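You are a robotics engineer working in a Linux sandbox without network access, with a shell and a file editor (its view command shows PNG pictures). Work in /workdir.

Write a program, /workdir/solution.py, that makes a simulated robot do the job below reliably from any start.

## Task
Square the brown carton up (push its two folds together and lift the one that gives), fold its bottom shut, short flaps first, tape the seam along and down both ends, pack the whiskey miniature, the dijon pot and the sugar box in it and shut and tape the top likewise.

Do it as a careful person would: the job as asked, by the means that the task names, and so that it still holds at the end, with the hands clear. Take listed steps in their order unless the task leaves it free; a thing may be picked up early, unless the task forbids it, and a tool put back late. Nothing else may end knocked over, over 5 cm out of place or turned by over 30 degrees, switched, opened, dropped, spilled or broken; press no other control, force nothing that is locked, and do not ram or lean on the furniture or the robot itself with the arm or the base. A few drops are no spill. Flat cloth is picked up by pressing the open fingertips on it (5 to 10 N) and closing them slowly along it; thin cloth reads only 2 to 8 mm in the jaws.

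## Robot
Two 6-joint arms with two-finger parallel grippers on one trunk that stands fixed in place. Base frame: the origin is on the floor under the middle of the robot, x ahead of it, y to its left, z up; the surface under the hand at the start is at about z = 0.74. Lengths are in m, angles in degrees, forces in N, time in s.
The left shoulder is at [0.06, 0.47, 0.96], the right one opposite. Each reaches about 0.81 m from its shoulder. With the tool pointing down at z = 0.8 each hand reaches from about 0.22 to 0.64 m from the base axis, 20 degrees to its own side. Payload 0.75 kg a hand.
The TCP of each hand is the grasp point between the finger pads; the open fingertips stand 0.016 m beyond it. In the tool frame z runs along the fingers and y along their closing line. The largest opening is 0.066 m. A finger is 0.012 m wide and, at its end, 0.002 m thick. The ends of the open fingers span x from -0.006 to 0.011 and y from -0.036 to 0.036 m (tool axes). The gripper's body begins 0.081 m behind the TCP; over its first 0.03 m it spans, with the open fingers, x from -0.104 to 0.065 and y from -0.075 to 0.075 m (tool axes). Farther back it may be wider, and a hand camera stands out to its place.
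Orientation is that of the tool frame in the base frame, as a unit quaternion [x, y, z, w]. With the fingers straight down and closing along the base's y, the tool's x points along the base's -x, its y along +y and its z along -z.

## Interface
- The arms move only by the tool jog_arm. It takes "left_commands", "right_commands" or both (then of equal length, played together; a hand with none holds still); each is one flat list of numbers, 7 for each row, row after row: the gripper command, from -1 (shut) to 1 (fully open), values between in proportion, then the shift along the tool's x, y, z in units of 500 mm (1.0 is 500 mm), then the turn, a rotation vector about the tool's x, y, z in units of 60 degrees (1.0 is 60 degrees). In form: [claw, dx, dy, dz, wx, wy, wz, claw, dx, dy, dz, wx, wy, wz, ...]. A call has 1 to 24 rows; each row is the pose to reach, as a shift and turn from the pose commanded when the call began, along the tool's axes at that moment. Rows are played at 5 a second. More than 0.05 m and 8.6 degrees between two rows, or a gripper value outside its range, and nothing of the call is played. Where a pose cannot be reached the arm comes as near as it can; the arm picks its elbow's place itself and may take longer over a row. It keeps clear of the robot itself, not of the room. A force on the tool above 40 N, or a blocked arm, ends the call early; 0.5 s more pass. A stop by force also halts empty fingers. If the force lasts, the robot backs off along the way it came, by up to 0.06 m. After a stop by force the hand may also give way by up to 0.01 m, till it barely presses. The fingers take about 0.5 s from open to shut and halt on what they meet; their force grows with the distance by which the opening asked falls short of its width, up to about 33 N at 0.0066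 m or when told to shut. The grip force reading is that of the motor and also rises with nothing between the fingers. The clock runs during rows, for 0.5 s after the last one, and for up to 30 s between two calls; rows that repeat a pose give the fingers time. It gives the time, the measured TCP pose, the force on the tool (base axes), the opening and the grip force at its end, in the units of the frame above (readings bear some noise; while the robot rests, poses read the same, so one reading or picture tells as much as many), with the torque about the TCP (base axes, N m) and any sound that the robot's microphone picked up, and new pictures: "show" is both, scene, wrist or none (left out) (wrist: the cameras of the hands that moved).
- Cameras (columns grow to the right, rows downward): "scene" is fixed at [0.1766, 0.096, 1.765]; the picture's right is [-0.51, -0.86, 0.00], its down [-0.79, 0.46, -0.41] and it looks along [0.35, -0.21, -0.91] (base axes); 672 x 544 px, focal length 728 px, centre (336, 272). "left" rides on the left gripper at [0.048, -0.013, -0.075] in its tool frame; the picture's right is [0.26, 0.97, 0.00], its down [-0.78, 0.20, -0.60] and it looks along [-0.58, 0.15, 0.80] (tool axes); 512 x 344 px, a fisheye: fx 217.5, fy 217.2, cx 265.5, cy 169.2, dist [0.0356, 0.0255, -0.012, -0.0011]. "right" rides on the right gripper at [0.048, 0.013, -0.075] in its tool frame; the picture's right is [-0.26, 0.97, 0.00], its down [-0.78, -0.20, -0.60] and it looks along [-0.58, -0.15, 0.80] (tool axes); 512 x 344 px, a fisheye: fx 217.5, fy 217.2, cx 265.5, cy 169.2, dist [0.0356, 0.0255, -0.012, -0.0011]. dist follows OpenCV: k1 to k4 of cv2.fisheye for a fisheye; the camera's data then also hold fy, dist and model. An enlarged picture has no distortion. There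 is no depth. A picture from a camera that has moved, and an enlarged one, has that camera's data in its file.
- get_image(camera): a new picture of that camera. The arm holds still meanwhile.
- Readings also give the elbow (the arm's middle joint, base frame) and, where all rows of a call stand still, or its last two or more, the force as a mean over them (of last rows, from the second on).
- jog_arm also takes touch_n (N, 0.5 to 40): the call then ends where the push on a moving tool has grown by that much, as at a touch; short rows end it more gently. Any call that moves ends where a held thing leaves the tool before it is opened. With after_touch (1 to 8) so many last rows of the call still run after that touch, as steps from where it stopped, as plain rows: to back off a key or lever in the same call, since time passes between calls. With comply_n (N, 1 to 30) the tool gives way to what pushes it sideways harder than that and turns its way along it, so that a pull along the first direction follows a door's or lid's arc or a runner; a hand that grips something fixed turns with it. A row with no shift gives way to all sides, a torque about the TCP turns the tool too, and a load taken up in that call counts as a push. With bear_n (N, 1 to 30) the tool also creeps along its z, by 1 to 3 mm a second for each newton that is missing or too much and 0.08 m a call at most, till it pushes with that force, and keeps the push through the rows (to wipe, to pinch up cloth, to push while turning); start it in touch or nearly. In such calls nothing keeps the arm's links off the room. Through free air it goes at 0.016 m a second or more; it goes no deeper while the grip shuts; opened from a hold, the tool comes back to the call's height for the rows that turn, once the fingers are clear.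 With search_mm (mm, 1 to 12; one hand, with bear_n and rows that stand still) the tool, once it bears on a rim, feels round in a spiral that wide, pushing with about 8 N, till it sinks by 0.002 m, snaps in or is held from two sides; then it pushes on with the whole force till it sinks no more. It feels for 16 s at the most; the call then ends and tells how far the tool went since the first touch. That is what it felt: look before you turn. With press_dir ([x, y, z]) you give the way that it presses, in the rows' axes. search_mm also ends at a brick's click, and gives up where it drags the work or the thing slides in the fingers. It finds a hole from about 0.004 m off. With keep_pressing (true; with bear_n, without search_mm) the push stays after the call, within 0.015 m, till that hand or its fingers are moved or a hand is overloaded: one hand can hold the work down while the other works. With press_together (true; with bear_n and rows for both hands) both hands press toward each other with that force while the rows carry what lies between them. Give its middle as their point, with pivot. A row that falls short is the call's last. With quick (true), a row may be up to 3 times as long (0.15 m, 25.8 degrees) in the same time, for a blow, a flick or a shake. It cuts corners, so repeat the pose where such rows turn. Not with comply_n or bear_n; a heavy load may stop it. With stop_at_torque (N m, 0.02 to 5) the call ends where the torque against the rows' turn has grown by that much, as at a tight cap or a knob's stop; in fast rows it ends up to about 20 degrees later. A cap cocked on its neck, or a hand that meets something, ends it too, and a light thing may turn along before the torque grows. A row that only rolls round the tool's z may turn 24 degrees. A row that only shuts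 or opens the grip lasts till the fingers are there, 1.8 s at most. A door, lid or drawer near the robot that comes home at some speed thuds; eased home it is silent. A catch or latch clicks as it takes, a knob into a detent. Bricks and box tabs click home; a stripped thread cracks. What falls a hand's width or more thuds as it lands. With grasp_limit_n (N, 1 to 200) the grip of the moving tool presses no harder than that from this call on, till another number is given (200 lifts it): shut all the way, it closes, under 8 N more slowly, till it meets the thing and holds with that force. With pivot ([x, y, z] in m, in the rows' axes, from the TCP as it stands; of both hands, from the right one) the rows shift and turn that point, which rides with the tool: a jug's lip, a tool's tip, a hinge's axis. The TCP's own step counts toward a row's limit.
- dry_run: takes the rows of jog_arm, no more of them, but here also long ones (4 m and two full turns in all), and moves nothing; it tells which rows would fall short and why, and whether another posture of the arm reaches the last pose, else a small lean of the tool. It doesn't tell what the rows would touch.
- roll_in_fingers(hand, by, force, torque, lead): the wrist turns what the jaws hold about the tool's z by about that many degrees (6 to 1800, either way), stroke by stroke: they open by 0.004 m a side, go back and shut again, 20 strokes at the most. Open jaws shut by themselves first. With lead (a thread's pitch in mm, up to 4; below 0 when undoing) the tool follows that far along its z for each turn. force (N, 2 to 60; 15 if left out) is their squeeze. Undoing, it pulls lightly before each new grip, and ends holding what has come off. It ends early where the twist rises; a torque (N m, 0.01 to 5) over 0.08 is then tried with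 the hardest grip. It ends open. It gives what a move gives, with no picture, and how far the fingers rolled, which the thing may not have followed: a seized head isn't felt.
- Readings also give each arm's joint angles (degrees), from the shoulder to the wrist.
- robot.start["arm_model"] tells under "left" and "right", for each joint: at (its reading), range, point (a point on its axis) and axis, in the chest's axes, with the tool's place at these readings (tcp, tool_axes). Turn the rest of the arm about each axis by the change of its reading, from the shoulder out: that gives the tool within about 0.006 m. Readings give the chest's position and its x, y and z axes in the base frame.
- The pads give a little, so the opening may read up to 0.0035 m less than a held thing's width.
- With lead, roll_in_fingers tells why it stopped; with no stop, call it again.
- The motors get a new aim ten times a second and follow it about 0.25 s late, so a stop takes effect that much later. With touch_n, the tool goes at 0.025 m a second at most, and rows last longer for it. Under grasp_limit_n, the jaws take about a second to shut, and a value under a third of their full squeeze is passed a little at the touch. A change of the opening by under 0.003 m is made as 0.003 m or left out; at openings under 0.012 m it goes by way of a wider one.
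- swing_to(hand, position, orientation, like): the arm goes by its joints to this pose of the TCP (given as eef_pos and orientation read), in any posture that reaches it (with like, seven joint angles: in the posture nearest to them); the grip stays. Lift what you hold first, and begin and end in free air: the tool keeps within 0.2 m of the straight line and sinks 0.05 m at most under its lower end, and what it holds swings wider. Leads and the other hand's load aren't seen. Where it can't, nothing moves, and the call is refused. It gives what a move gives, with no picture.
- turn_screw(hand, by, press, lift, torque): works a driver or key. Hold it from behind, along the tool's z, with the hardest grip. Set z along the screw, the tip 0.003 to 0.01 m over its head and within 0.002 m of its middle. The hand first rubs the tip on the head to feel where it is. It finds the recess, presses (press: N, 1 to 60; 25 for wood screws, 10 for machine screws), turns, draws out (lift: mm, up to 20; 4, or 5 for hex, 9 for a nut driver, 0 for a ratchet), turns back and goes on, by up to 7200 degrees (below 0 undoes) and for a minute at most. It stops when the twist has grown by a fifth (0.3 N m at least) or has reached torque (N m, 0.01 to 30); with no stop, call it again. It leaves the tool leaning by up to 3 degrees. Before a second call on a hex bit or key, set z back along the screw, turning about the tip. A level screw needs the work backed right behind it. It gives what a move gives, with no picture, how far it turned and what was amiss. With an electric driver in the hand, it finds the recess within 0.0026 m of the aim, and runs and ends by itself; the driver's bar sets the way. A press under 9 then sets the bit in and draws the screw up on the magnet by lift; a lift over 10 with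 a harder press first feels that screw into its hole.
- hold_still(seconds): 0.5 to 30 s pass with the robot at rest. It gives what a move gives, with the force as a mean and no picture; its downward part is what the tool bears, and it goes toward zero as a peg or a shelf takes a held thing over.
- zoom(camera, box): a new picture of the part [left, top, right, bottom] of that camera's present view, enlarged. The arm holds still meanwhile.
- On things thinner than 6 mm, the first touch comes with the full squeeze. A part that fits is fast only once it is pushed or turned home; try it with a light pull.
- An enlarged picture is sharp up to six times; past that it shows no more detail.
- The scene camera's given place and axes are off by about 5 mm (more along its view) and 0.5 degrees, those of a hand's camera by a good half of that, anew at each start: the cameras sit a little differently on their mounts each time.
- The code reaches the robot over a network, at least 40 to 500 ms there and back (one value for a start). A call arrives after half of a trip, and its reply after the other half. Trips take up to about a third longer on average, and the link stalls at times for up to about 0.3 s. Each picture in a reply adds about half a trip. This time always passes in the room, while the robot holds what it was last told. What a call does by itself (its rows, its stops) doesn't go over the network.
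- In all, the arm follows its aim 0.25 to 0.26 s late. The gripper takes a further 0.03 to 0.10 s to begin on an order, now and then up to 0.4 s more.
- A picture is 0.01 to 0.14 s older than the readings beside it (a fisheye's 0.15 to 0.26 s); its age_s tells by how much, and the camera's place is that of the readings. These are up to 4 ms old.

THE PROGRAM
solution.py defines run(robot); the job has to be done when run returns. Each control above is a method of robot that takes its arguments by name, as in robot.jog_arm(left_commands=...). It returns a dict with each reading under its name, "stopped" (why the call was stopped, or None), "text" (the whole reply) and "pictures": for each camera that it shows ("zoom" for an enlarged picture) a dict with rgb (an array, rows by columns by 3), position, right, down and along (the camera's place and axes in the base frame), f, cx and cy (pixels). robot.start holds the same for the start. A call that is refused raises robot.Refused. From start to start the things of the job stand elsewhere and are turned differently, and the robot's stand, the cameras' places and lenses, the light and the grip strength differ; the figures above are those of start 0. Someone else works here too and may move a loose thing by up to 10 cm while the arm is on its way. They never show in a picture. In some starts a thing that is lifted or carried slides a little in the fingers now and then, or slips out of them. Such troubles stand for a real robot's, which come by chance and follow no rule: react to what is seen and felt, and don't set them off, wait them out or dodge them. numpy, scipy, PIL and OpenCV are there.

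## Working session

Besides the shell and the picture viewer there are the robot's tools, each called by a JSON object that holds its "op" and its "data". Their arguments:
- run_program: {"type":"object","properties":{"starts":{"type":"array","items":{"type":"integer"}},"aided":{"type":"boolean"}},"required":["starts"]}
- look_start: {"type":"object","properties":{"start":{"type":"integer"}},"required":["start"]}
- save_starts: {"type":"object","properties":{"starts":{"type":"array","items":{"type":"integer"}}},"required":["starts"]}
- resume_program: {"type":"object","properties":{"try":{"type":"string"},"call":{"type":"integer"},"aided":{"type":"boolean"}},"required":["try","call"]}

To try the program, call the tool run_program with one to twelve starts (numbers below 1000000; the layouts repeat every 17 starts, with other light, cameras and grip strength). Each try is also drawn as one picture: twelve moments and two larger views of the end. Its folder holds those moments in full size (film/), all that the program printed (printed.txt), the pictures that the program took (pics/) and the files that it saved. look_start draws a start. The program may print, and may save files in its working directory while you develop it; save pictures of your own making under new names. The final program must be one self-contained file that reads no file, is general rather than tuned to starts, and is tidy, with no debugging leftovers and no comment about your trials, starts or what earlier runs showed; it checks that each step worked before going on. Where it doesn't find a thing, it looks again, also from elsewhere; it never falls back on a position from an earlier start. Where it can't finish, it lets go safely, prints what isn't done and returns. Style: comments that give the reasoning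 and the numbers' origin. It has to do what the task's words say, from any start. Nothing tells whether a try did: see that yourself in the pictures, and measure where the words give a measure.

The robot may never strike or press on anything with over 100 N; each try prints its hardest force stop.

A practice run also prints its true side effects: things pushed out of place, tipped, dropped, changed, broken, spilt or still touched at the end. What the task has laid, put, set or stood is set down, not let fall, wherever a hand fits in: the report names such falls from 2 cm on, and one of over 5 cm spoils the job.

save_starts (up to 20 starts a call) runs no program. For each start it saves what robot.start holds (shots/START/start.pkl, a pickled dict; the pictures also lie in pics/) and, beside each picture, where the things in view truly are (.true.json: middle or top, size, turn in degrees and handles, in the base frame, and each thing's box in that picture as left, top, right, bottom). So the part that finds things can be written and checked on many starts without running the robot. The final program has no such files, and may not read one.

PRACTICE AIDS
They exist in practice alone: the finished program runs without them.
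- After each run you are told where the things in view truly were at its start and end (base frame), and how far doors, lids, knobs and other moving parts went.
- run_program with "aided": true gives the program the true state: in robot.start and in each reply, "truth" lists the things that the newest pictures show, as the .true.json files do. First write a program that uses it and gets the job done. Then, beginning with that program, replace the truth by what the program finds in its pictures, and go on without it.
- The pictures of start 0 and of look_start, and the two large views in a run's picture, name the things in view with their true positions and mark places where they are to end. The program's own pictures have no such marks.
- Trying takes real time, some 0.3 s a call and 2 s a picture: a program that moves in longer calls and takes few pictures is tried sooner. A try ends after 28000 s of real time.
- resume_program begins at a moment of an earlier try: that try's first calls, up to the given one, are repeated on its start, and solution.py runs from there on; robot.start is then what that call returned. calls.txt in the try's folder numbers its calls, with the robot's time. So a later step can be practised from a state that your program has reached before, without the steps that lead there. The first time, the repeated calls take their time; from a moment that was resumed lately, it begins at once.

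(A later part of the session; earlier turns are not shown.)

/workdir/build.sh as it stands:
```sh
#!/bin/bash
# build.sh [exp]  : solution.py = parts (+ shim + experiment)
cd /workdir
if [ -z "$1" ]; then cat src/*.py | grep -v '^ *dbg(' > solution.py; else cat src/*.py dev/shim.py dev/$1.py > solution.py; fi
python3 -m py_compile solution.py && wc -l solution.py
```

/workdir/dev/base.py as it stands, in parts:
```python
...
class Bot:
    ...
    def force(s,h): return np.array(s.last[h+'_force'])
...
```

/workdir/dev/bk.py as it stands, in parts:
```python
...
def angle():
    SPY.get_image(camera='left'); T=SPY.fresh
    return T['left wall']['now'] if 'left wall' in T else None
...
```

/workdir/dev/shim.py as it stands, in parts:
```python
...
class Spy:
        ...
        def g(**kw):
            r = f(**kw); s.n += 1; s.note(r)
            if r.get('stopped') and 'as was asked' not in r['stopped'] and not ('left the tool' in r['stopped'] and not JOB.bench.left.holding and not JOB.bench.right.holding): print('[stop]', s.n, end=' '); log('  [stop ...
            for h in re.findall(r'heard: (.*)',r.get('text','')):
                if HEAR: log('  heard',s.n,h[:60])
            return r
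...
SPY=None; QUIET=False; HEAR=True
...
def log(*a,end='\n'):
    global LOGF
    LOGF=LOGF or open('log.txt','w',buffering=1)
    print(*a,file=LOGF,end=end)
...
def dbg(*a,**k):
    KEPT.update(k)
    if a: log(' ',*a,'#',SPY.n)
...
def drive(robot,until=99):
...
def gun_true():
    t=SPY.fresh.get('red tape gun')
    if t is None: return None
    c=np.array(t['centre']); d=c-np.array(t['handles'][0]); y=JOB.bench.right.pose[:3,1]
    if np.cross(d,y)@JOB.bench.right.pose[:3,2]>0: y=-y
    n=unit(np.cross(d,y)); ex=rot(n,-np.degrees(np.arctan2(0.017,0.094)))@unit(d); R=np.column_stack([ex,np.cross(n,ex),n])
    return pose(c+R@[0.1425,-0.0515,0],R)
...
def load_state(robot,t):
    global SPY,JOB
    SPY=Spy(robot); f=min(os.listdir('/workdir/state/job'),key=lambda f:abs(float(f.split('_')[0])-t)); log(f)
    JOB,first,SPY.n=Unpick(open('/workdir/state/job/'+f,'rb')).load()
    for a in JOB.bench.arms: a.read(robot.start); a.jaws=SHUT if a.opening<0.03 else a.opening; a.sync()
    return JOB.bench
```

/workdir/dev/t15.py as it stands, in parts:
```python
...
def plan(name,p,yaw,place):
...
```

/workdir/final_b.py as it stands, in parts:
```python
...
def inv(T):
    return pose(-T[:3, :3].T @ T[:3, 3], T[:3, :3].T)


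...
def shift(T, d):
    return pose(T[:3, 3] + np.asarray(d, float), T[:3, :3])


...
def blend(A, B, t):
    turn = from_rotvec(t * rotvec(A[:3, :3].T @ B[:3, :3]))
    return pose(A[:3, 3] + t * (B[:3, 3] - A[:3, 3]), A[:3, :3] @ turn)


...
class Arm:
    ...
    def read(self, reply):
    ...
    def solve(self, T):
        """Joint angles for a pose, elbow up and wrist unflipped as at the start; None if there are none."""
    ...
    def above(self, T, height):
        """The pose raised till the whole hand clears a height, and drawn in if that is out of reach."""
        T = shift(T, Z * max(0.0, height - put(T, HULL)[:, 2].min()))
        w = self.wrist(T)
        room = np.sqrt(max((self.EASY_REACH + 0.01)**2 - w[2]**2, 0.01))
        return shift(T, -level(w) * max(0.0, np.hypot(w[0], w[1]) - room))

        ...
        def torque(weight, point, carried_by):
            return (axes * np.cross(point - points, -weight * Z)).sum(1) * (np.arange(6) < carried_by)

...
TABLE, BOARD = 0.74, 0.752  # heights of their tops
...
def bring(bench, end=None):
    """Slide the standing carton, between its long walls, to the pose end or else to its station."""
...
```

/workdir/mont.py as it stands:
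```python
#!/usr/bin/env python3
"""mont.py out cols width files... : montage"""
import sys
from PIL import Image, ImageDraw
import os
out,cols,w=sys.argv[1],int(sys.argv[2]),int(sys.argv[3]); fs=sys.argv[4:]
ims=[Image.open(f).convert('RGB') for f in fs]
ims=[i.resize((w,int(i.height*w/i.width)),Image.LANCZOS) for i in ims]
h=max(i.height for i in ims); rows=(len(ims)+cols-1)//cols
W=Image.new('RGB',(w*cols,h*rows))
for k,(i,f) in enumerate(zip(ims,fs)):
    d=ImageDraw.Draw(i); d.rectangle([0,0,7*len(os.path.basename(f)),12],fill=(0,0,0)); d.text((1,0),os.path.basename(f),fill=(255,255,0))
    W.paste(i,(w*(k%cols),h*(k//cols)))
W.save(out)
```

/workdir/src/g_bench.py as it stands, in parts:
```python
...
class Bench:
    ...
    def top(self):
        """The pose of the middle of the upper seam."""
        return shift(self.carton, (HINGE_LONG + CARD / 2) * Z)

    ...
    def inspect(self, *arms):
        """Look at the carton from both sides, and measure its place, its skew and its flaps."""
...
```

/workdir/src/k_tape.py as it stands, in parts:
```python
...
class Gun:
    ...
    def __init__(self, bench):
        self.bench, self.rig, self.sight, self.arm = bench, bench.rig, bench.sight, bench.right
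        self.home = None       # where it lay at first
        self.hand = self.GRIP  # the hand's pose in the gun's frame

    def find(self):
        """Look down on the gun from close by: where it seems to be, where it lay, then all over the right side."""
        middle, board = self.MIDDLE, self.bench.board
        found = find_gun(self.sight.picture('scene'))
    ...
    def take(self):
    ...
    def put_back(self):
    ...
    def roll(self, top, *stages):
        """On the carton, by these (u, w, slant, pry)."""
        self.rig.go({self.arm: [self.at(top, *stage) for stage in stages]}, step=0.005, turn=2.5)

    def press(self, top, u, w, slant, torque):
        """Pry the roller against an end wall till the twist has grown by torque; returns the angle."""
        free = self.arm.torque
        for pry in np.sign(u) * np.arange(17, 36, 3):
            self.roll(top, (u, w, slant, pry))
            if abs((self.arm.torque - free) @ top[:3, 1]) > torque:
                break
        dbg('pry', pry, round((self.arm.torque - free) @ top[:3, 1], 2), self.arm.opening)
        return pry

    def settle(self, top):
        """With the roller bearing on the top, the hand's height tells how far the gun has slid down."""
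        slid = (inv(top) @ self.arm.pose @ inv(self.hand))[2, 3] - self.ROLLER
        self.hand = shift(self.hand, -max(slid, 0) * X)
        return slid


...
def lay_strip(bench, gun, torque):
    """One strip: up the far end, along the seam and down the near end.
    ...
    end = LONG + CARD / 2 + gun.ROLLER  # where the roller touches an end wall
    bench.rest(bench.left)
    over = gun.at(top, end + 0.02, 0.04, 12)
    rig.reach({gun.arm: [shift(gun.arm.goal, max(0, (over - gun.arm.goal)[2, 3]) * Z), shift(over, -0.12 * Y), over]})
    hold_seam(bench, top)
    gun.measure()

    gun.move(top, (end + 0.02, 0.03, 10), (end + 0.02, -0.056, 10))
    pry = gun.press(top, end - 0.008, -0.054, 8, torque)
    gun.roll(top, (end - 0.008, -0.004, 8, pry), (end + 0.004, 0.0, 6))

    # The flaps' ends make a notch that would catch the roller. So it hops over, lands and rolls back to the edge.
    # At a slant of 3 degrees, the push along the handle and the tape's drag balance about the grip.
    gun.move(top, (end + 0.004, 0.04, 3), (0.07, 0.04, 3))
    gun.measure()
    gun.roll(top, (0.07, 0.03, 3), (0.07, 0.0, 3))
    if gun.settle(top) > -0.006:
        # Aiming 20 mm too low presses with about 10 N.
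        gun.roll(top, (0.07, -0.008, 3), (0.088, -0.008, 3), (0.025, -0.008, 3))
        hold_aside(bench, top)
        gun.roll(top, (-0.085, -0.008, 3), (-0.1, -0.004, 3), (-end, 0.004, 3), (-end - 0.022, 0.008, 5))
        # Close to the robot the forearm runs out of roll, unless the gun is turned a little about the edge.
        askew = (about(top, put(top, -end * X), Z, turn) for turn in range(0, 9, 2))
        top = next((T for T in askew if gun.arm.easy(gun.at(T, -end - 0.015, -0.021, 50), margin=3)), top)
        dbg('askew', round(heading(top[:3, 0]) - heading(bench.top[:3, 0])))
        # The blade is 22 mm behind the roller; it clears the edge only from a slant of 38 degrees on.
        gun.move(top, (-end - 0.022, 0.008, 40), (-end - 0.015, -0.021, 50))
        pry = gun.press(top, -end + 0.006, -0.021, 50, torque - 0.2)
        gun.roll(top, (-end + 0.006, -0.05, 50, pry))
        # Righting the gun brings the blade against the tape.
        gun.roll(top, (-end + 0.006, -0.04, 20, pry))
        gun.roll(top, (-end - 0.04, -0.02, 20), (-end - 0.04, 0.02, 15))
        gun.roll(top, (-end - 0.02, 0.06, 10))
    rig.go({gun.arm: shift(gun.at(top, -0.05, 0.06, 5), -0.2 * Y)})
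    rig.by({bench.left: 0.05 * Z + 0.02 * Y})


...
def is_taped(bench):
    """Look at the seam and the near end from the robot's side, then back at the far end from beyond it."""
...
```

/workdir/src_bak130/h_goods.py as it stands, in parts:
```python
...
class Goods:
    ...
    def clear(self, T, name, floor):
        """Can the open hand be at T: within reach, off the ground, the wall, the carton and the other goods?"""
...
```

```bash
cd /workdir; cut -c1-235 runs/155_start227/log.txt | sed 's/  */ /g'
```

```text
1733.9_0.3562_-0.1799.pkl
[-175. -104. 2. -175. -105. -175.] [175. 70. 178. 175. 126. 175.] [-3.474 -1.142 0.68 10.163 -1.89 -1.903]
 fg 0.86 # 910
 gun 1.42 13 # 935
 move [ 0.136 -0.056 10. ] # 938 true [126 6 -64] 9 side 5 read [136 0 -56] 10 F [-3 -1 -1] T [-0.27 0.01 -0.27] o 0.0217 box [-3 -4 -1] q [30 46 73 95 75 50] gq [30 46 73 94 75 51]
 heard 939 rip
 roll [ 0.108 -0.054 8. 17. ] # 940 true [111 5 -63] 9 side 5 read [ 69 -3 -47] -5 F [ 18 7 -10] T [ 0.2 -0.98 0.37] o 0.0253 box [-3 -5 -1] q [31 42 81 97 74 61] gq [31 41 81 97 74 65]
 roll [ 0.108 -0.054 8. 20. ] # 942 true [112 6 -63] 9 side 5 read [ 61 -2 -44] -7 F [ 17 6 -10] T [ 0.16 -1.12 0.36] o 0.0262 box [-3 -5 -1] q [31 41 81 98 74 63] gq [31 41 81 97 74 68]
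 pry 20.0 -1.16 0.0262 # 942
 heard 943 snap, rip, rip
 roll [0.12 0. 6. ] # 944 true [113 8 -16] 6 side 5 read [118 0 0] 6 F [-14 -8 -3] T [-0.02 0.12 -0.38] o 0.0217 box [-3 -5 -1] q [30 40 72 92 73 62] gq [30 40 72 92 73 61]
 move [0.07 0.04 3. ] # 947 true [63 10 27] 3 side 6 read [69 0 40] 3 F [ 2 0 -10] T [0.19 0.17 0.2 ] o 0.0217 box [-3 -5 -1] q [32 30 82 93 71 64] gq [32 30 81 93 71 64]
 gun 1.1 -9 # 948
 heard 949 rip
 roll [0.07 0. 3. ] # 950 true [65 2 11] 3 side 3 read [74 9 25] 4 F [ 4 3 11] T [-0.3 0.1 -0.18] o 0.0217 box [-2 -5 -1] q [32 31 83 94 71 61] gq [32 33 84 92 71 60]
 settle 0.013 # 951 true [-14 7 -10] [0 1 1] est [-13 0 0] [0 1 0] roller err [9 8 1] o 0.0217
 heard 952 rip, rip, rip
 roll [ 0.025 -0.008 3. ] # 953 true [ 17 -13 10] 3 side -0 read [29 5 9] 4 F [10 7 0] T [-0.29 0.07 -0.22] o 0.0217 box [-2 -5 -1] q [35 24 95 96 70 56] gq [35 25 95 95 70 55]
 heard 957 rip
 heard 958 rip, rip, rip
 heard 959 rip
 roll [-0.138 0.008 5. ] # 960 true [-149 -18 11] 4 side -2 read [-137 1 8] 5 F [ 9 7 -8] T [0.19 0.18 0.25] o 0.0217 box [-3 -5 -1] q [ 50 1 128 110 61 40] gq [ 50 1 128 109 61 40]
 askew 0 # 960
 move [-0.131 -0.021 50. ] # 962 true [-148 -19 -25] 48 side -2 read [-132 -1 -24] 49 F [1 2 4] T [-0.33 0.28 -0.04] o 0.0217 box [-3 -5 -1] q [ 78 2 150 146 66 -36] gq [ 78 2 150 146 66 -37]
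 roll [ -0.11 -0.021 50. -17. ] # 964 true [-118 -16 -17] 52 side -2 read [-79 4 17] 64 F [-7 -7 1] T [-0.3 0.95 -0.09] o 0.0244 box [-2 -5 -1] q [ 73 3 148 139 66 -48] gq [ 72 3 148 140 66 -51]
 heard 965 rip
 roll [ -0.11 -0.021 50. -20. ] # 966 true [-118 -11 -17] 52 side -0 read [-73 5 26] 67 F [-6 -6 -2] T [-0.12 1.08 -0.1 ] o 0.0255 box [-2 -5 -1] q [ 73 3 148 139 66 -50] gq [ 72 3 148 139 66 -54]
 roll [ -0.11 -0.021 50. -23. ] # 968 true [-118 -9 -20] 52 side 0 read [-68 4 33] 69 F [-6 -3 -7] T [-0.06 1.31 -0.1 ] o 0.0266 box [-2 -5 -1] q [ 73 3 148 139 66 -53] gq [ 72 3 148 139 66 -56]
 pry -23.0 1.01 0.0266 # 968
 heard 969 rip
 roll [ -0.11 -0.05 50. -23. ] # 970 true [-116 -12 -47] 52 side -0 read [-66 2 6] 70 F [-4 2 2] T [-0.53 0.91 -0.06] o 0.0266 box [-2 -5 -1] q [ 73 10 149 141 73 -57] gq [ 72 10 149 141 73 -61]
 heard 971 snap
 roll [ -0.11 -0.04 20. -23. ] # 972 true [-127 -8 -44] 19 side 1 read [-46 2 -17] 40 F [ -7 -2 -11] T [-0.34 1.09 -0.49] o 0.0278 box [ 0 -5 -1] q [ 54 5 135 117 66 -7] gq [ 53 5 135 117 66 -10]
 roll [-0.156 0.02 15. ] # 974 true [-181 1 15] 10 side 3 read [-155 0 20] 15 F [ 0 0 -11] T [0.22 0.29 0.12] o 0.0226 box [ 0 -5 -1] q [ 58 -8 135 116 55 27] gq [ 58 -7 134 116 55 28]
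 roll [-0.136 0.06 10. ] # 976 true [-156 1 55] 7 side 3 read [-134 0 60] 10 F [-6 -6 -6] T [-0.02 0.13 -0.16] o 0.0223 box [ 0 -5 -1] q [ 52 -7 125 105 55 45] gq [ 52 -7 125 105 55 46]
```

```bash
cd /workdir && python3 - <<'E'
p='/workdir/src/k_tape.py'; s=open(p).read()
def sub(a,b):
    global s
    assert s.count(a)==1,a
    s=s.replace(a,b)
sub('''        self.hand = self.GRIP  # the hand's pose in the gun's frame
''','''        self.hand = self.GRIP  # the hand's pose in the gun's frame
        # What is left of the arm's errors is the same for each strip, so one strip tells the next
        # how much higher to aim at the far end, and how much deeper at the near one.
        self.higher = self.deeper = 0.0
''')
sub('''        """Pry the roller against an end wall till the twist has grown by torque; returns the angle."""
        free = self.arm.torque
        for pry in np.sign(u) * np.arange(17, 36, 3):
            self.roll(top, (u, w, slant, pry))
            if abs((self.arm.torque - free) @ top[:3, 1]) > torque:
                break
''','''        """Pry the roller against an end wall till the twist has grown by torque.

        Returns the angle, and whether the roller has met the wall at all.
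        """
        free = self.arm.torque
        for pry in np.sign(u) * np.arange(17, 36, 3):
            self.roll(top, (u, w, slant, pry))
            grown = abs((self.arm.torque - free) @ top[:3, 1])
            if grown > torque:
                break
''')
sub('''self.arm.opening)
        return pry
''','''self.arm.opening)
        return pry, grown > torque / 2
''')
sub('''        self.hand = shift(self.hand, -max(slid, 0) * X)
''','''        self.hand = shift(self.hand, -max(slid, 0) * X)
        self.higher = np.clip(slid - 0.008, 0, 0.015)  # the way up the far end allows for 8 mm
''')
sub('''    pry = gun.press(top, end - 0.008, -0.054, 8, torque)
    gun.roll(top, (end - 0.008, -0.004, 8, pry), (end + 0.004, 0.0, 6))
''','''    pry, _ = gun.press(top, end - 0.008, -0.054, 8, torque)
    gun.roll(top, (end - 0.008, gun.higher - 0.004, 8, pry), (end + 0.004, gun.higher, 6))
''')
sub('''        pry = gun.press(top, -end + 0.006, -0.021, 50, torque - 0.2)
        gun.roll(top, (-end + 0.006, -0.05, 50, pry))
        # Righting the gun brings the blade against the tape.
        gun.roll(top, (-end + 0.006, -0.04, 20, pry))
''','''        wall = -end + 0.006 + gun.deeper
        pry, met = gun.press(top, wall, -0.021, 50, torque - 0.2)
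        if not met:
            # At this slant the roller rises as it swings in; from too far off it goes over the edge.
            gun.deeper = min(gun.deeper + 0.007, 0.021)
        gun.roll(top, (wall, -0.05, 50, pry))
        # Righting the gun brings the blade against the tape.
        gun.roll(top, (wall, -0.04, 20, pry))
''')
open(p,'w').write(s)
E
cat > dev/exp.py <<'E'
def tell(tag,cam='left'):
    a=JOB.bench.right; top=JOB.bench.top
    SPY.get_image(camera='scene'); T=dict(SPY.fresh); G=gun_true()
    if G is None: SPY.get_image(camera='right'); G=gun_true()
    psi=lambda g:round(np.degrees(np.arctan2(g[0,0],-g[2,0])))
    s='' if G is None else f"true {((inv(top)@G)[:3,3]*1e3).round().astype(int)} {psi(inv(top)@G)}"
    log('   ',tag,'#',SPY.n,s,'F',a.force.round().astype(int),'o',a.opening)
def run(robot):
    b=load_state(robot,1734); g=JOB.gun; g.higher=0.007; g.deeper=0.007
    old=Gun.roll
    def new(s,top,*a):
        r=old(s,top,*a)
        if abs(a[-1][0])>0.095: tell(f"roll {np.round(a[-1],3)}")
        return r
    Gun.roll=new
    try:
        bring(b); g.take(); lay_strip(b,g,1.1); g.put_back(); b.upper.update(left=90.0, right=90.0); b.inspect(); log(is_taped(b))
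    except Exception: log(traceback.format_exc())
E
./build.sh exp; sed -n 60,145p src/h_goods.py; sed -n 1,16p src/h_goods.py; sed -n 165,200p src/h_goods.py
```

```text
2554 solution.py
            beside.append((np.abs(put(inv(self.bench.carton), points)) < [LONG + 0.07, SHORT + 0.07, 0.12]).all(1))
        return (points[:, 2].min() > floor + 0.003 and points[:, 1].max() < 0.6 and not np.any(beside)
                and self.arm.easy(T, 0.6, 7, 2) and self.arm.solve(self.hover(T)) is not None)

    @staticmethod
    def hover(T):
        """Where the hand waits with its fingertips just over the good."""
        return shift(T, 0.055 * Z - 0.015 * T[:3, 2])

    def grasps(self, name):
        """The ways to take a good, as (pose, width, cost). The hand tilts about its closing line only."""
        good, T = GOODS[name], self.at[name]
        R, middle = T[:3, :3], T[:3, 3]
        square, standing = good.size[0] != good.size[1], R[2, 2] > 0.8
        if square:
            # Across its narrow way the jaws have room to close on it askew, and turn it straight.
            lines = [(rot(Z, askew) @ R[:, k] * s, good.size[k], abs(askew)) for k in (0, 1) for s in (1, -1)
                     for askew in (0, 10, -10, 20, -20)[:1 + 4 * k] if abs(R[2, k]) < 0.5]
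        elif standing:
            lines = [(R @ rot(Z, a) @ X, good.size[0], 0) for a in range(0, 360, 20)]
        else:
            lines = [(s * level(np.cross(R[:, 2], Z)), good.size[0], 0) for s in (1, -1)]
        up = R[:, 2] if standing else Z
        point = middle + good.grip * up if standing else middle + 0.004 * Z
        floor = middle[2] - np.abs(R[2]) @ good.size / 2
        tilts = [s * tilt for tilt in (0, 10, 20, 30, 40, 50, 55, 60, 70) for s in (1, -1)][1:]
        found = [(pose(point, aim(-up, line) @ rot(Y, tilt)), width, 1200 * width + 3 * askew)
                 for line, width, askew in lines for tilt in tilts]
        # A nearly straight arm is a last resort, and so is taking it with the very ends of the fingers.
        found += [(G @ pose(-0.009 * Z), width, cost + 100) for G, width, cost in found if G[2, 2] > -0.7]
        return [(G, width, cost + 4000 * max(0, norm(self.arm.wrist(G)) - 0.565) + 60 * (not self.arm.easy(G, 0.6, 7)))
                for G, width, cost in found if self.clear(G, name, max(floor, TABLE))]

    def confirm(self, name):
        """A look from where the hand is: the good's pose if it is where it was taken to be, or None."""
        pic = self.sight.picture('left')
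        T, quality = fit_solid(pic, Edges(pic), GOODS[name].parts, self.at[name],
                               [0.004, 0.004, 0.002, 0.5, 0.5, 0.5], tries=2)
        dbg('confirm',name[:5],round(quality,2))
        return T if quality > 0.4 else None

    def carry(self, name, G, width, Q, height, descent=0.025):
        """Take a good at G and set it down at Q, feeling its way for the last of the descent.

        False if it has moved or slipped and has to be found again.
        """
        def held():
            return width - 0.008 < arm.opening < width + 0.005

        arm, rig, T = self.arm, self.rig, self.at[name]
        rig.travel({arm: self.hover(G)}, {arm: OPEN}, height)
        # A last look from close by, since someone may have moved it.
        now = self.confirm(name)
        if now is None:
            return False
        G = shift(G, (now - T)[:3, 3] * [1, 1, 0])
        rig.reach({arm: self.hover(G)})
        if rig.feel(arm, G, 12, 0.008) > 0.008:
            rig.go({arm: self.hover(G)})
            return False
        rig.grip({arm: SHUT})
        if not held():
            rig.grip({arm: OPEN})
            rig.go({arm: self.hover(G)})
            return False
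        arm.holding = name
        try:
            # It may have slid down in the fingers, but not by 30 mm: then it is on something, and goes back.
            for place, way in ((Q, descent), (G, 0.025)):
                rig.travel({arm: shift(place, way * Z)}, height=height)
                if not held():
                    raise Slipped(name)
                if rig.feel(arm, shift(place, -0.015 * Z), 5, 0.022) < 0.045:
                    break
        except Slipped:
            self.at[name] = pose([*arm.pose[:2, 3], BOARD + 0.04])
            return False
        finally:
            if not held():
                arm.holding = None
        arm.holding = None
        rig.grip({arm: min(OPEN, arm.opening + 0.012)})
        self.at[name] = arm.pose @ inv(G) @ now
        rig.go({arm: [shift(arm.goal, descent * Z), arm.above(arm.goal, height)]}, step=0.015)
        return place is Q



# ---------------------------------------------------------------------------
# The goods: the left hand sets them aside, and later packs them
# ---------------------------------------------------------------------------

class Goods:
    # In front of the left shoulder, beyond the hands that turn the carton, and far enough apart for the fingers.
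    ASIDE = [(0.31, 0.46), (0.43, 0.46), (0.55, 0.46)]
    LOW = 0.87  # a hand above this height passes over the goods
    HIGH = 0.96  # and above this one, what it carries passes over the carton
    # In the carton: x, y, and how the hand is turned and tilted there. The goods are 11 mm or more from each
    # other and the walls, and out of the far flap's swing. The tilt shortens the reach to the farthest place.
    SLOTS = {'sugar box': (-0.002, 0.031, -90, 0), 'whiskey miniature': (-0.002, -0.035, -90, -20),
             'dijon pot': (-0.062, 0.0, 0, 0)}

            if standing and norm(T[:2, 3] - place) < 0.03:
                return
            targets = [(0, pose([*place, TABLE + good.size[2] / 2], rot(Z, a))) for a in range(0, 360, 20)]
            if not standing:
                # If it cannot be stood up from where it lies, it is first laid down the right way round.
                lying = TABLE + np.abs(T[2, :3]) @ good.size / 2
                targets += [(200 + abs(a) / 2, pose([*place, lying], rot(Z, a + 90 - heading(T[:3, 2])) @ T[:3, :3]))
                            for a in range(-60, 61, 20)]
            plans = []
            for G, width, effort in self.grasps(name):
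                for cost, target in targets:
                    Q = target @ inv(T) @ G
                    tilts = np.degrees(np.arccos(np.clip([-G[2, 2], -Q[2, 2]], -1, 1)))
                    plans.append((cost + tilts.max() + tilts.sum() / 4 + effort + 0.1 * apart(G, Q)[1]
                                  + 0.1 * apart(G, self.arm.pose)[1], G, width, Q))
            plan = next((plan for plan in sorted(plans, key=lambda p: p[0]) if self.clear(plan[3], name, TABLE)), None)
            if plan is None:
                raise Trouble(f'the hand cannot get at the {name}')
            self.carry(name, *plan[1:], height)
        raise Trouble(f'the {name} could not be stood aside')

    def is_packed(self, T):
        x, y, z = put(inv(self.bench.carton), T[:3, 3])
        return abs(x) < LONG - 0.01 and abs(y) < SHORT - 0.01 and z < 0.01

    def pack(self):
        """Stand the goods in the carton, which is first brought near to the left hand."""
        bench = self.bench
        for name, (x, y, turn, tilt) in self.SLOTS.items():
            good = GOODS[name]
            for _ in range(5):
                bring(bench, pose(bench.place(0.02, BOARD + ON_BOTTOM)))
                bench.rest(bench.right)
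                T = self.find(name, self.HIGH)
                if self.is_packed(T):
                    break
```

{"op": "resume_program", "data": {"try": "154_start227", "call": 902, "aided": true}}

```text
start 227: the program ran to its end; ended at 1943 s after 103 calls; force stops 0; side effects: none; picture: runs/156_start227/film.png
truly, at the start (base frame, m): brown carton middle [0.403, -0.232, 0.754], turned -91.0 degrees; whiskey miniature middle [0.273, -0.007, 0.792], turned -127.0 degrees; brown carton inside top [0.358, -0.231, 0.825], turned -91.0 degrees; dijon pot middle [0.397, 0.154, 0.785], turned 68.0 degrees; sugar box middle [0.425, -0.04, 0.791], turned 97.0 degrees; brown carton back wall middle [0.4, -0.372, 0.763], turned to 178.0 degrees (shut 90.0, open 0.0); brown carton right wall middle [0.4, -0.402, 0.756], turned to 2.0 degrees (shut 90.0, open 0.0); brown carton back top flap middle [0.487, -0.373, 0.763], turned to 0.0 degrees (shut 90.0, open 0.0); brown carton back bottom flap middle [0.314, -0.37, 0.763], turned to 0.0 degrees (shut 90.0, open 0.0); brown carton right top flap middle [0.482, -0.403, 0.756], turned to -0.0 degrees (shut 90.0, open 0.0); brown carton right bottom flap middle [0.318, -0.4, 0.756], turned to -0.0 degrees (shut 90.0, open 0.0); red tape gun middle [0.346, -0.553, 0.781], turned -1.0 degrees; brown carton left bottom flap middle [0.321, -0.2, 0.76], turned to 0.0 degrees (shut 90.0, open 0.0); brown carton left wall middle [0.403, -0.202, 0.76], turned to 2.0 degrees (shut 90.0, open 0.0); grey packing board middle [0.352, -0.238, 0.746], turned -91.0 degrees; brown carton front bottom flap middle [0.316, -0.23, 0.754], turned to 0.0 degrees (shut 90.0, open 0.0)
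truly, at the end (base frame, m): brown carton middle [0.377, -0.129, 0.804], turned -175.0 degrees; brown carton left top flap middle [0.435, -0.053, 0.851], turned to 90.8 degrees (shut 90.0, open 0.0); brown carton left wall middle [0.471, -0.049, 0.804], turned to 87.9 degrees (shut 90.0, open 0.0); brown carton front top flap middle [0.375, -0.093, 0.855], turned to 90.2 degrees (shut 90.0, open 0.0); brown carton back top flap middle [0.364, -0.022, 0.855], turned to 90.2 degrees (shut 90.0, open 0.0); carton leaflet middle [0.657, -0.265, 0.873], turned -90.0 degrees; brown carton back wall middle [0.361, 0.014, 0.804], turned to 92.1 degrees (shut 90.0, open 0.0); brown carton right top flap middle [0.303, -0.062, 0.851], turned to 89.9 degrees (shut 90.0, open 0.0); grey packing board middle [0.352, -0.238, 0.746], turned -91.0 degrees; brown carton right wall middle [0.268, -0.065, 0.804], turned to 87.9 degrees (shut 90.0, open 0.0)
truly, parts that move: brown carton back wall turns from 90 (shut) to 0 (open) degrees: 178 at the start, 92.1 to 178 on the way, 92.1 at the end; brown carton right wall turns from 90 (shut) to 0 (open) degrees: 2 at the start, 2 to 87.9 on the way, 87.9 at the end; brown carton back top flap turns from 90 (shut) to 0 (open) degrees: 0 at the start, 0 to 90.4 on the way, 90.2 at the end; brown carton back bottom flap turns from 90 (shut) to 0 (open) degrees: 0 at the start, 0 to 0 on the way, 0 at the end; brown carton right top flap turns from 90 (shut) to 0 (open) degrees: -0 at the start, -0 to 90.1 on the way, 89.9 at the end; brown carton right bottom flap turns from 90 (shut) to 0 (open) degrees: -0 at the start, -0 to -0 on the way, -0 at the end; brown carton left bottom flap turns from 90 (shut) to 0 (open) degrees: 0 at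 the start, 0 to 0 on the way, 0 at the end; brown carton left wall turns from 90 (shut) to 0 (open) degrees: 2 at the start, 2 to 87.9 on the way, 87.9 at the end
```

```bash
cd /workdir; cut -c1-200 runs/156_start227/log.txt | sed 's/  */ /g' | awk '/^ t /{printf "%s ",$2; next} {print}'; sed -n 1,22p runs/154_start306/log.txt | cut -c1-150; sed -n 92,112p runs/154_start306/calls.txt | tr '\n' ';'; ls runs/154_start306/pics | grep png | sort -n | awk -F_ '$1>85 && $1<175' | tr '\n' ' '
```

```text
1733.9_0.3562_-0.1799.pkl
 fg 0.85 # 909
 gun 1.32 -3 # 933
 heard 936 rip
 roll [ 0.108 -0.054 8. 17. ] # 937 true [110 0 -66] 9 F [ 18 7 -10] o 0.0253
 roll [ 0.108 -0.054 8. 20. ] # 939 true [112 0 -67] 10 F [ 5 0 -9] o 0.0264
 roll [ 0.108 -0.054 8. 23. ] # 941 true [112 -2 -67] 10 F [ 4 0 -7] o 0.0273
 pry 23.0 -1.28 0.0273 # 941
 heard 942 rip, snap, rip, rip
 roll [0.12 0.007 6. ] # 943 true [115 6 -14] 6 F [-12 -8 -4] o 0.0217
 gun 1.05 -5 # 948
 heard 949 rip
 settle 0.019 # 950 true [-20 7 -10] [ 0 -2 1] est [-19 0 0] [ 0 -3 0] roller err [ 9 15 2] o 0.0217
 heard 951 rip, rip, rip
 heard 956 rip, rip, rip
 heard 957 rip
 roll [-0.138 0.008 5. ] # 958 true [-148 -21 9] 4 F [ 8 7 -7] o 0.0217
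 askew 0 # 958
 heard 963 rip
 roll [ -0.103 -0.021 50. -17. ] # 964 true [-120 0 -26] 48 F [-7 -7 2] o 0.0256
 roll [ -0.103 -0.021 50. -20. ] # 966 true [-119 1 -28] 47 F [-5 -4 3] o 0.027
 roll [ -0.103 -0.021 50. -23. ] # 968 true [-118 3 -27] 48 F [-5 -3 -2] o 0.0278
 pry -23.0 1.16 0.0278 # 968
 heard 969 rip, snap, rip
 roll [ -0.103 -0.05 50. -23. ] # 970 true [-117 2 -56] 48 F [-6 1 3] o 0.0281
 heard 971 snap
 roll [ -0.103 -0.04 20. -23. ] # 972 true [-128 2 -42] 17 F [-9 -4 -9] o 0.0283
 roll [-0.156 0.02 15. ] # 974 true [-184 4 14] 10 F [ -1 1 -12] o 0.0228
 roll [-0.136 0.06 10. ] # 976 true [-157 4 56] 7 F [-7 -6 -6] o 0.0223
 put [ 8. -1. -8.] # 982
 put [1. 0. 4.] 0 # 983
 inspect l0.70 r0.67 s0.53 skew -1 [88, 88, 75, 72] # 994 true [ 0.37 -0.057 0.804] yaw 4.5 err [2. 4. 1.] 0.8 backT=90 backW=92 frontT=90 leftT=91 leftW=88 rightT=90 rightW=88
1.0 1.05 1.09 1.09 1.04 1.0 0.95 0.93 0.51 0.43 0.28 0.22 True
  flat scene [ 0.475 -0.225] 0.94 # 5
  flat scene [ 0.475 -0.225] 0.92 # 58
  flat scene [ 0.475 -0.225] 0.93 # 63
  board scene [ 0.495 -0.225] 0 0.63 # 68
D0#69 t=96
  confirm whisk 0.1 # 87
  confirm whisk 0.65 # 101
  TROUBLE the left hand cannot reach [0.31 0.46 0.81] in rows
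    new = {arm: arm.row(blend(path[i], path[i + 1], t), np.interp(t, [0, 1], widths[arm][i:i + 2]),
                ~~~~~~~^^^^^^^^^^^^^^^^^^^^^^^^^^^^^^^^^^^^^^^^^^^^^^^^^^^^^^^^^^^^^^^^^^^^^^^^^^^^
                        rows[arm][-1]) for arm, path in paths.items()}
                        ^^^^^^^^^^^^^^
  File "solution.py", line 325, in row
    raise Trouble(f'the {self.name} hand cannot reach {goal[:3, 3].round(2)}')
<run_path>.Trouble: the left hand cannot reach [0.31 0.46 0.81]
 # 108
  heard 110 thud
  confirm dijon 0.91 # 155
  confirm sugar 0.95 # 188
D1#207 t=295
  flat scene [ 0.475 -0.225] 0.93 # 214
  press 0.1 [-2. -4. 15.] # 222
92 130.2 s get_image;93 132.5 s jog_arm;94 133.4 s jog_arm;95 134.2 s jog_arm;96 134.2 s get_image;97 136.9 s jog_arm;98 139.7 s jog_arm;99 140.6 s jog_arm;100 141.4 s jog_arm;101 141.4 s get_image;102 142.9 s jog_arm;103 143.6 s jog_arm;104 144.4 s jog_arm;105 148.2 s jog_arm;106 149.7 s jog_arm;107 151.3 s jog_arm;108 156.7 s jog_arm;109 157.4 s jog_arm;110 159.0 s jog_arm;111 160.9 s jog_arm;112 161.9 s jog_arm;086_scene.png 093_left.png 102_left.png 108_left.png 112_left.png 118_left.png 139_left.png 146_left.png 153_left.png 159_left.png 165_left.png 172_left.png 
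```

```bash
cd /workdir && python3 - <<'E'
p='/workdir/src/h_goods.py'; s=open(p).read()
def sub(a,b):
    global s
    assert s.count(a)==1,a
    s=s.replace(a,b)
sub('''    @staticmethod
    def hover(T):''','''    def has_way_down(self, T, height):
        """Can the hand come down to T from that height, without meeting a joint's end or flipping its wrist?"""
        way = [self.arm.above(shift(T, 0.025 * Z), height), shift(T, 0.025 * Z), shift(T, -0.015 * Z)]
        angles = [self.arm.solve(blend(a, b, t)) for a, b in zip(way, way[1:]) for t in np.linspace(0, 1, 9)]
        dbg('way', [None if q is None else q[3:].round().astype(int).tolist() for q in angles[::2]])
        return all(q is not None for q in angles) and np.abs(np.diff(angles, axis=0)).max() < 40

    @staticmethod
    def hover(T):''')
sub('''            plan = next((plan for plan in sorted(plans, key=lambda p: p[0]) if self.clear(plan[3], name, TABLE)), None)
''','''            plan = next((plan for plan in sorted(plans, key=lambda p: p[0])
                         if self.clear(plan[3], name, TABLE) and self.has_way_down(plan[3], height)), None)
''')
open(p,'w').write(s)
E
cat > dev/exp.py <<'E'
def run(robot):
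    drive(robot,2)
E
./build.sh exp; sed -n 200,230p src/h_goods.py;  python3 mont.py v/a.png 4 400 runs/154_start306/pics/{102,108,112,118}_left.png
```

```text
2546 solution.py
        bench = self.bench
        for name, (x, y, turn, tilt) in self.SLOTS.items():
            good = GOODS[name]
            for _ in range(5):
                bring(bench, pose(bench.place(0.02, BOARD + ON_BOTTOM)))
                bench.rest(bench.right)
                T = self.find(name, self.HIGH)
                if self.is_packed(T):
                    break
                # The hand takes it as it will hold it in the carton, a little high, for the rail to clear the flaps.
                slot = bench.carton @ pose([x, y, good.size[2] / 2 - HINGE_SHORT], rot(Z, turn) @ DOWN @ rot(Y, tilt))
                Q = shift(slot, (good.grip + 0.006) * Z)
                ways = [(cost + apart(G, Q)[1] / 4, G, width) for G, width, cost in self.grasps(name)
                        if width == min(good.size) and norm(G[2, :3] - Q[2, :3]) < 0.08]
                if T[2, 2] < 0.8 or not ways:
                    self.stand(name, self.aside[name], self.HIGH)
                    continue
                _, G, width = min(ways, key=lambda way: way[0])
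                done = (self.carry(name, shift(G, 0.006 * Z), width, Q, self.HIGH, descent=0.11)
                        and self.confirm(name) is not None)
                bench.inspect(self.arm)
                if done and self.is_packed(self.at[name]):
                    break
            else:
                raise Trouble(f'the {name} could not be packed')
```

{"op": "resume_program", "data": {"try": "154_start306", "call": 69, "aided": true}}

```text
start 306: the program ran to its end; ended at 277 s after 125 calls; force stops 0; side effects: none; picture: runs/157_start306/film.png
truly, at the start (base frame, m): whiskey miniature middle [0.468, 0.252, 0.759], turned 3.0 degrees; brown carton inside top [0.43, -0.153, 0.825], turned -89.0 degrees; dijon pot middle [0.45, 0.055, 0.785], turned -140.0 degrees; sugar box middle [0.632, 0.076, 0.791], turned 143.0 degrees; brown carton left bottom flap middle [0.392, -0.124, 0.76], turned to 0.0 degrees (shut 90.0, open 0.0); brown carton front bottom flap middle [0.389, -0.154, 0.754], turned to 0.0 degrees (shut 90.0, open 0.0); brown carton back bottom flap middle [0.392, -0.294, 0.763], turned to 0.0 degrees (shut 90.0, open 0.0); brown carton left wall middle [0.474, -0.122, 0.76], turned to 2.0 degrees (shut 90.0, open 0.0); brown carton right bottom flap middle [0.396, -0.324, 0.756], turned to -0.0 degrees (shut 90.0, open 0.0); brown carton back wall middle [0.478, -0.292, 0.763], turned to 178.0 degrees (shut 90.0, open 0.0); grey packing board middle [0.502, -0.222, 0.746], turned -89.0 degrees; brown carton right wall middle [0.479, -0.323, 0.756], turned to 2.0 degrees (shut 90.0, open 0.0); brown carton left top flap middle [0.557, -0.121, 0.76], turned to 0.0 degrees (shut 90.0, open 0.0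); brown carton front top flap middle [0.561, -0.151, 0.754], turned to 0.0 degrees (shut 90.0, open 0.0); brown carton back top flap middle [0.564, -0.291, 0.763], turned to 0.0 degrees (shut 90.0, open 0.0); brown carton right top flap middle [0.561, -0.321, 0.756], turned to -0.0 degrees (shut 90.0, open 0.0)
truly, at the end (base frame, m): whiskey miniature middle [0.316, 0.459, 0.78], turned -56.0 degrees; brown carton inside top [0.43, -0.153, 0.825], turned -89.0 degrees; dijon pot middle [0.43, 0.46, 0.773], turned -140.0 degrees; sugar box middle [0.558, 0.455, 0.779], turned 141.0 degrees
truly, parts that move: brown carton left bottom flap turns from 90 (shut) to 0 (open) degrees: 0 at the start, 0 to 0 on the way, 0 at the end; brown carton front bottom flap turns from 90 (shut) to 0 (open) degrees: 0 at the start, 0 to 0 on the way, 0 at the end; brown carton back bottom flap turns from 90 (shut) to 0 (open) degrees: 0 at the start, 0 to 0 on the way, 0 at the end; brown carton left wall turns from 90 (shut) to 0 (open) degrees: 2 at the start, 2 to 2 on the way, 2 at the end; brown carton right bottom flap turns from 90 (shut) to 0 (open) degrees: -0 at the start, -0 to -0 on the way, -0 at the end; brown carton back wall turns from 90 (shut) to 0 (open) degrees: 178 at the start, 178 to 178 on the way, 178 at the end; brown carton right wall turns from 90 (shut) to 0 (open) degrees: 2 at the start, 2 to 2 on the way, 2 at the end; brown carton left top flap turns from 90 (shut) to 0 (open) degrees: 0 at the start, 0 to 0 on the way, 0 at the end
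D1#194
```

```bash
cd /workdir; cut -c1-250 runs/157_start306/log.txt | head -30
```

```text
  way [[-40, 79, -35], [-41, 75, -31], [-42, 72, -28], [-43, 68, -25], [-44, 65, -22], [-45, 65, -21], [-45, 64, -20], [-46, 62, -18], [-46, 61, -17]] # 85
  confirm whisk 0.22 # 92
  way [[-83, 46, 138], [-90, 45, 149], [-98, 46, 159], [-105, 47, 169], None, None, None, [-117, 53, -172], [-119, 54, -168]] # 102
  way [[-52, 67, 144], [-53, 65, 148], [-55, 62, 152], [-57, 60, 156], [-59, 57, 160], [-60, 57, 161], [-61, 56, 164], [-62, 55, 166], [-64, 54, 168]] # 102
  confirm whisk 0.66 # 109
  way [[10, 51, -59], [11, 47, -60], [11, 44, -61], [12, 41, -61], [13, 38, -63], [13, 37, -63], [14, 35, -64], [14, 34, -64], [15, 32, -65]] # 135
  confirm dijon 0.9 # 141
  way [[55, 38, -91], [57, 36, -94], [60, 35, -98], [63, 34, -101], [66, 33, -105], [67, 33, -106], [69, 32, -109], [71, 32, -111], [73, 31, -114]] # 166
  confirm sugar 0.94 # 173
D1#194 t=277
```

```bash
cd /workdir && ./build.sh && cp solution.py final_c.py && awk 'length>120' solution.py | wc -l; grep -c "dbg\|ENOUGH\|SPY" solution.py; python3 -m pyflakes solution.py 2>&1 | head; diff final_b.py solution.py | grep '^[>]' | cut -c3-
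```

```text
2389 solution.py
0
3
python3.13: No module named pyflakes
def find_rectangle(pic, height, half, inside, outside, turns, cover=None):
    """The level rectangle whose rim best parts two colours, and the share of the rim that does.

    cover gives the corners of a thing that lies on the rectangle, and so counts as its inside.
    """
    if cover is not None:
        cv2.fillConvexPoly(top_view, np.round((cover[:, 1::-1] - [y[0, 0], x[0, 0]]) / cell).astype(np.int32), 1)
    FLAT = (HINGE_LONG + FLAP, FOLD)  # half the size of the flat carton
        """Find the flat carton afresh."""
            flat, on_edge = find_rectangle(pic, BOARD + 0.008, self.FLAT, 'brown', 'grey', range(-45, 46, 3))
            # A hand's camera looks some degrees astray as long as the arm's errors are not known.
            by = 0.015 if pic['camera'] == 'scene' else 0.04
            self.sight.expect(shift(flat, -0.008 * Z), [by, by, 0.0007], [0.2, 0.2, 2.5])
            if on_edge > 0.35 and self.sight.learn(pic, self.plates):
        raise Trouble('the flat carton is not to be seen')

    def find_board(self):
        """Find the board under the flat carton; the hands look too if much of its rim is hidden."""
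        corners = put(self.carton, np.multiply([[1, 1, 0], [1, -1, 0], [-1, -1, 0], [-1, 1, 0]], [*self.FLAT, 0]))
        best = 0.25
        for pic in self.overviews():
            board, on_rim = find_rectangle(pic, BOARD, BOARD_HALF, 'grey', 'brown', range(-6, 7, 2), corners)
            if on_rim > best and past_rim(board, self.carton[:3, 3]) < 0:
                self.board, best = board, on_rim
            if best > 0.4:
                break
        if self.board is None:
            raise Trouble('the packing board is not to be seen')
                self.find_flat()
                return self.find_board()
    def recognise(self, guesses):
        """Which of the guesses (panels, pose) at the carton fits best, and at what pose."""
        found = []
        for pic in self.overviews():
            found += [(*self.sight.search(pic, *guess), k) for k, guess in enumerate(guesses)]
            match, T, k = max(found, key=lambda f: f[0])
            if match > 0.7:  # a wrong guess gets up to 0.6, as does a right one that an arm hides
                break
        return k, T

        self.flat, skews = False, range(3, 90, 7)
        k, T = self.recognise([(self.plates([skew, 0, 0, 0, 0]), F @ self.lying(skew)) for skew in skews])
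        self.skew = skews[k]
        self.expect(T)
            states = [(self.carton, self.skew, self.upper, self.lower), self.turning]
            k, T = self.recognise([(panels(skew, list(upper.values()), [lower] * 4), T)
                                   for T, skew, upper, lower in states])
            self.assume(T, *states[k][1:])
    def has_way_down(self, T, height):
        """Can the hand come down to T from that height, without meeting a joint's end or flipping its wrist?"""
        way = [self.arm.above(shift(T, 0.025 * Z), height), shift(T, 0.025 * Z), shift(T, -0.015 * Z)]
        angles = [self.arm.solve(blend(a, b, t)) for a, b in zip(way, way[1:]) for t in np.linspace(0, 1, 9)]
        return all(q is not None for q in angles) and np.abs(np.diff(angles, axis=0)).max() < 40

            plan = next((plan for plan in sorted(plans, key=lambda p: p[0])
                         if self.clear(plan[3], name, TABLE) and self.has_way_down(plan[3], height)), None)
        # What is left of the arm's errors is the same for each strip, so one strip tells the next
        # how much higher to aim at the far end, and how much deeper at the near one.
        self.higher = self.deeper = 0.0
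        """Pry the roller against an end wall till the twist has grown by torque.

        Returns the angle, and whether the roller has met the wall at all.
        """
            grown = abs((self.arm.torque - free) @ top[:3, 1])
            if grown > torque:
        return pry, grown > torque / 2
        self.higher = np.clip(slid - 0.008, 0, 0.015)  # the way up the far end allows for 8 mm
    pry, _ = gun.press(top, end - 0.008, -0.054, 8, torque)
    gun.roll(top, (end - 0.008, gun.higher - 0.004, 8, pry), (end + 0.004, gun.higher, 6))
        wall = -end + 0.006 + gun.deeper
        pry, met = gun.press(top, wall, -0.021, 50, torque - 0.2)
        if not met:
            # At this slant the roller rises as it swings in; from too far off it goes over the edge.
            gun.deeper = min(gun.deeper + 0.007, 0.021)
        gun.roll(top, (wall, -0.05, 50, pry))
        gun.roll(top, (wall, -0.04, 20, pry))
```

```bash
cd /workdir && grep -n "dbg\|ENOUGH\|SPY" solution.py; python3 - <<'E'
import ast,builtins,symtable
src=open('/workdir/solution.py').read()
top=symtable.symtable(src,'s','exec'); G={s.get_name() for s in top.get_symbols() if s.is_assigned() or s.is_imported() or s.is_namespace()}
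def walk(t):
    for s in t.get_symbols():
        if s.is_global() and s.is_referenced() and s.get_name() not in G and not hasattr(builtins,s.get_name()): print('undefined',s.get_name(),t.get_name())
    for c in t.get_children(): walk(c)
walk(top); print('checked')
E
sed -n 1,32p solution.py
```

```text
1757:FLAT_ENOUGH = 80  # a short flap that stands higher jams the long ones
1841:        sides = {arm: side for arm, side in sides.items() if bench.upper[side] < FLAT_ENOUGH}
1980:        if bench.upper['far'] >= FLAT_ENOUGH:
undefined self top
checked
import re
from collections import namedtuple

import cv2
import numpy as np
from scipy.spatial.transform import Rotation

# ---------------------------------------------------------------------------
# Geometry. Poses are 4x4 matrices, lengths in m, angles in degrees.
# ---------------------------------------------------------------------------

X, Y, Z = np.eye(3)
FINGERTIP = 0.016  # the fingertips stand this far beyond the TCP


class Trouble(Exception):
    """A step could not be done; the message says which."""


class Slipped(Trouble):
    """What a hand held has left it."""


def sin(deg):
    return np.sin(np.radians(deg))


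def cos(deg):
    return np.cos(np.radians(deg))


def norm(v):
```

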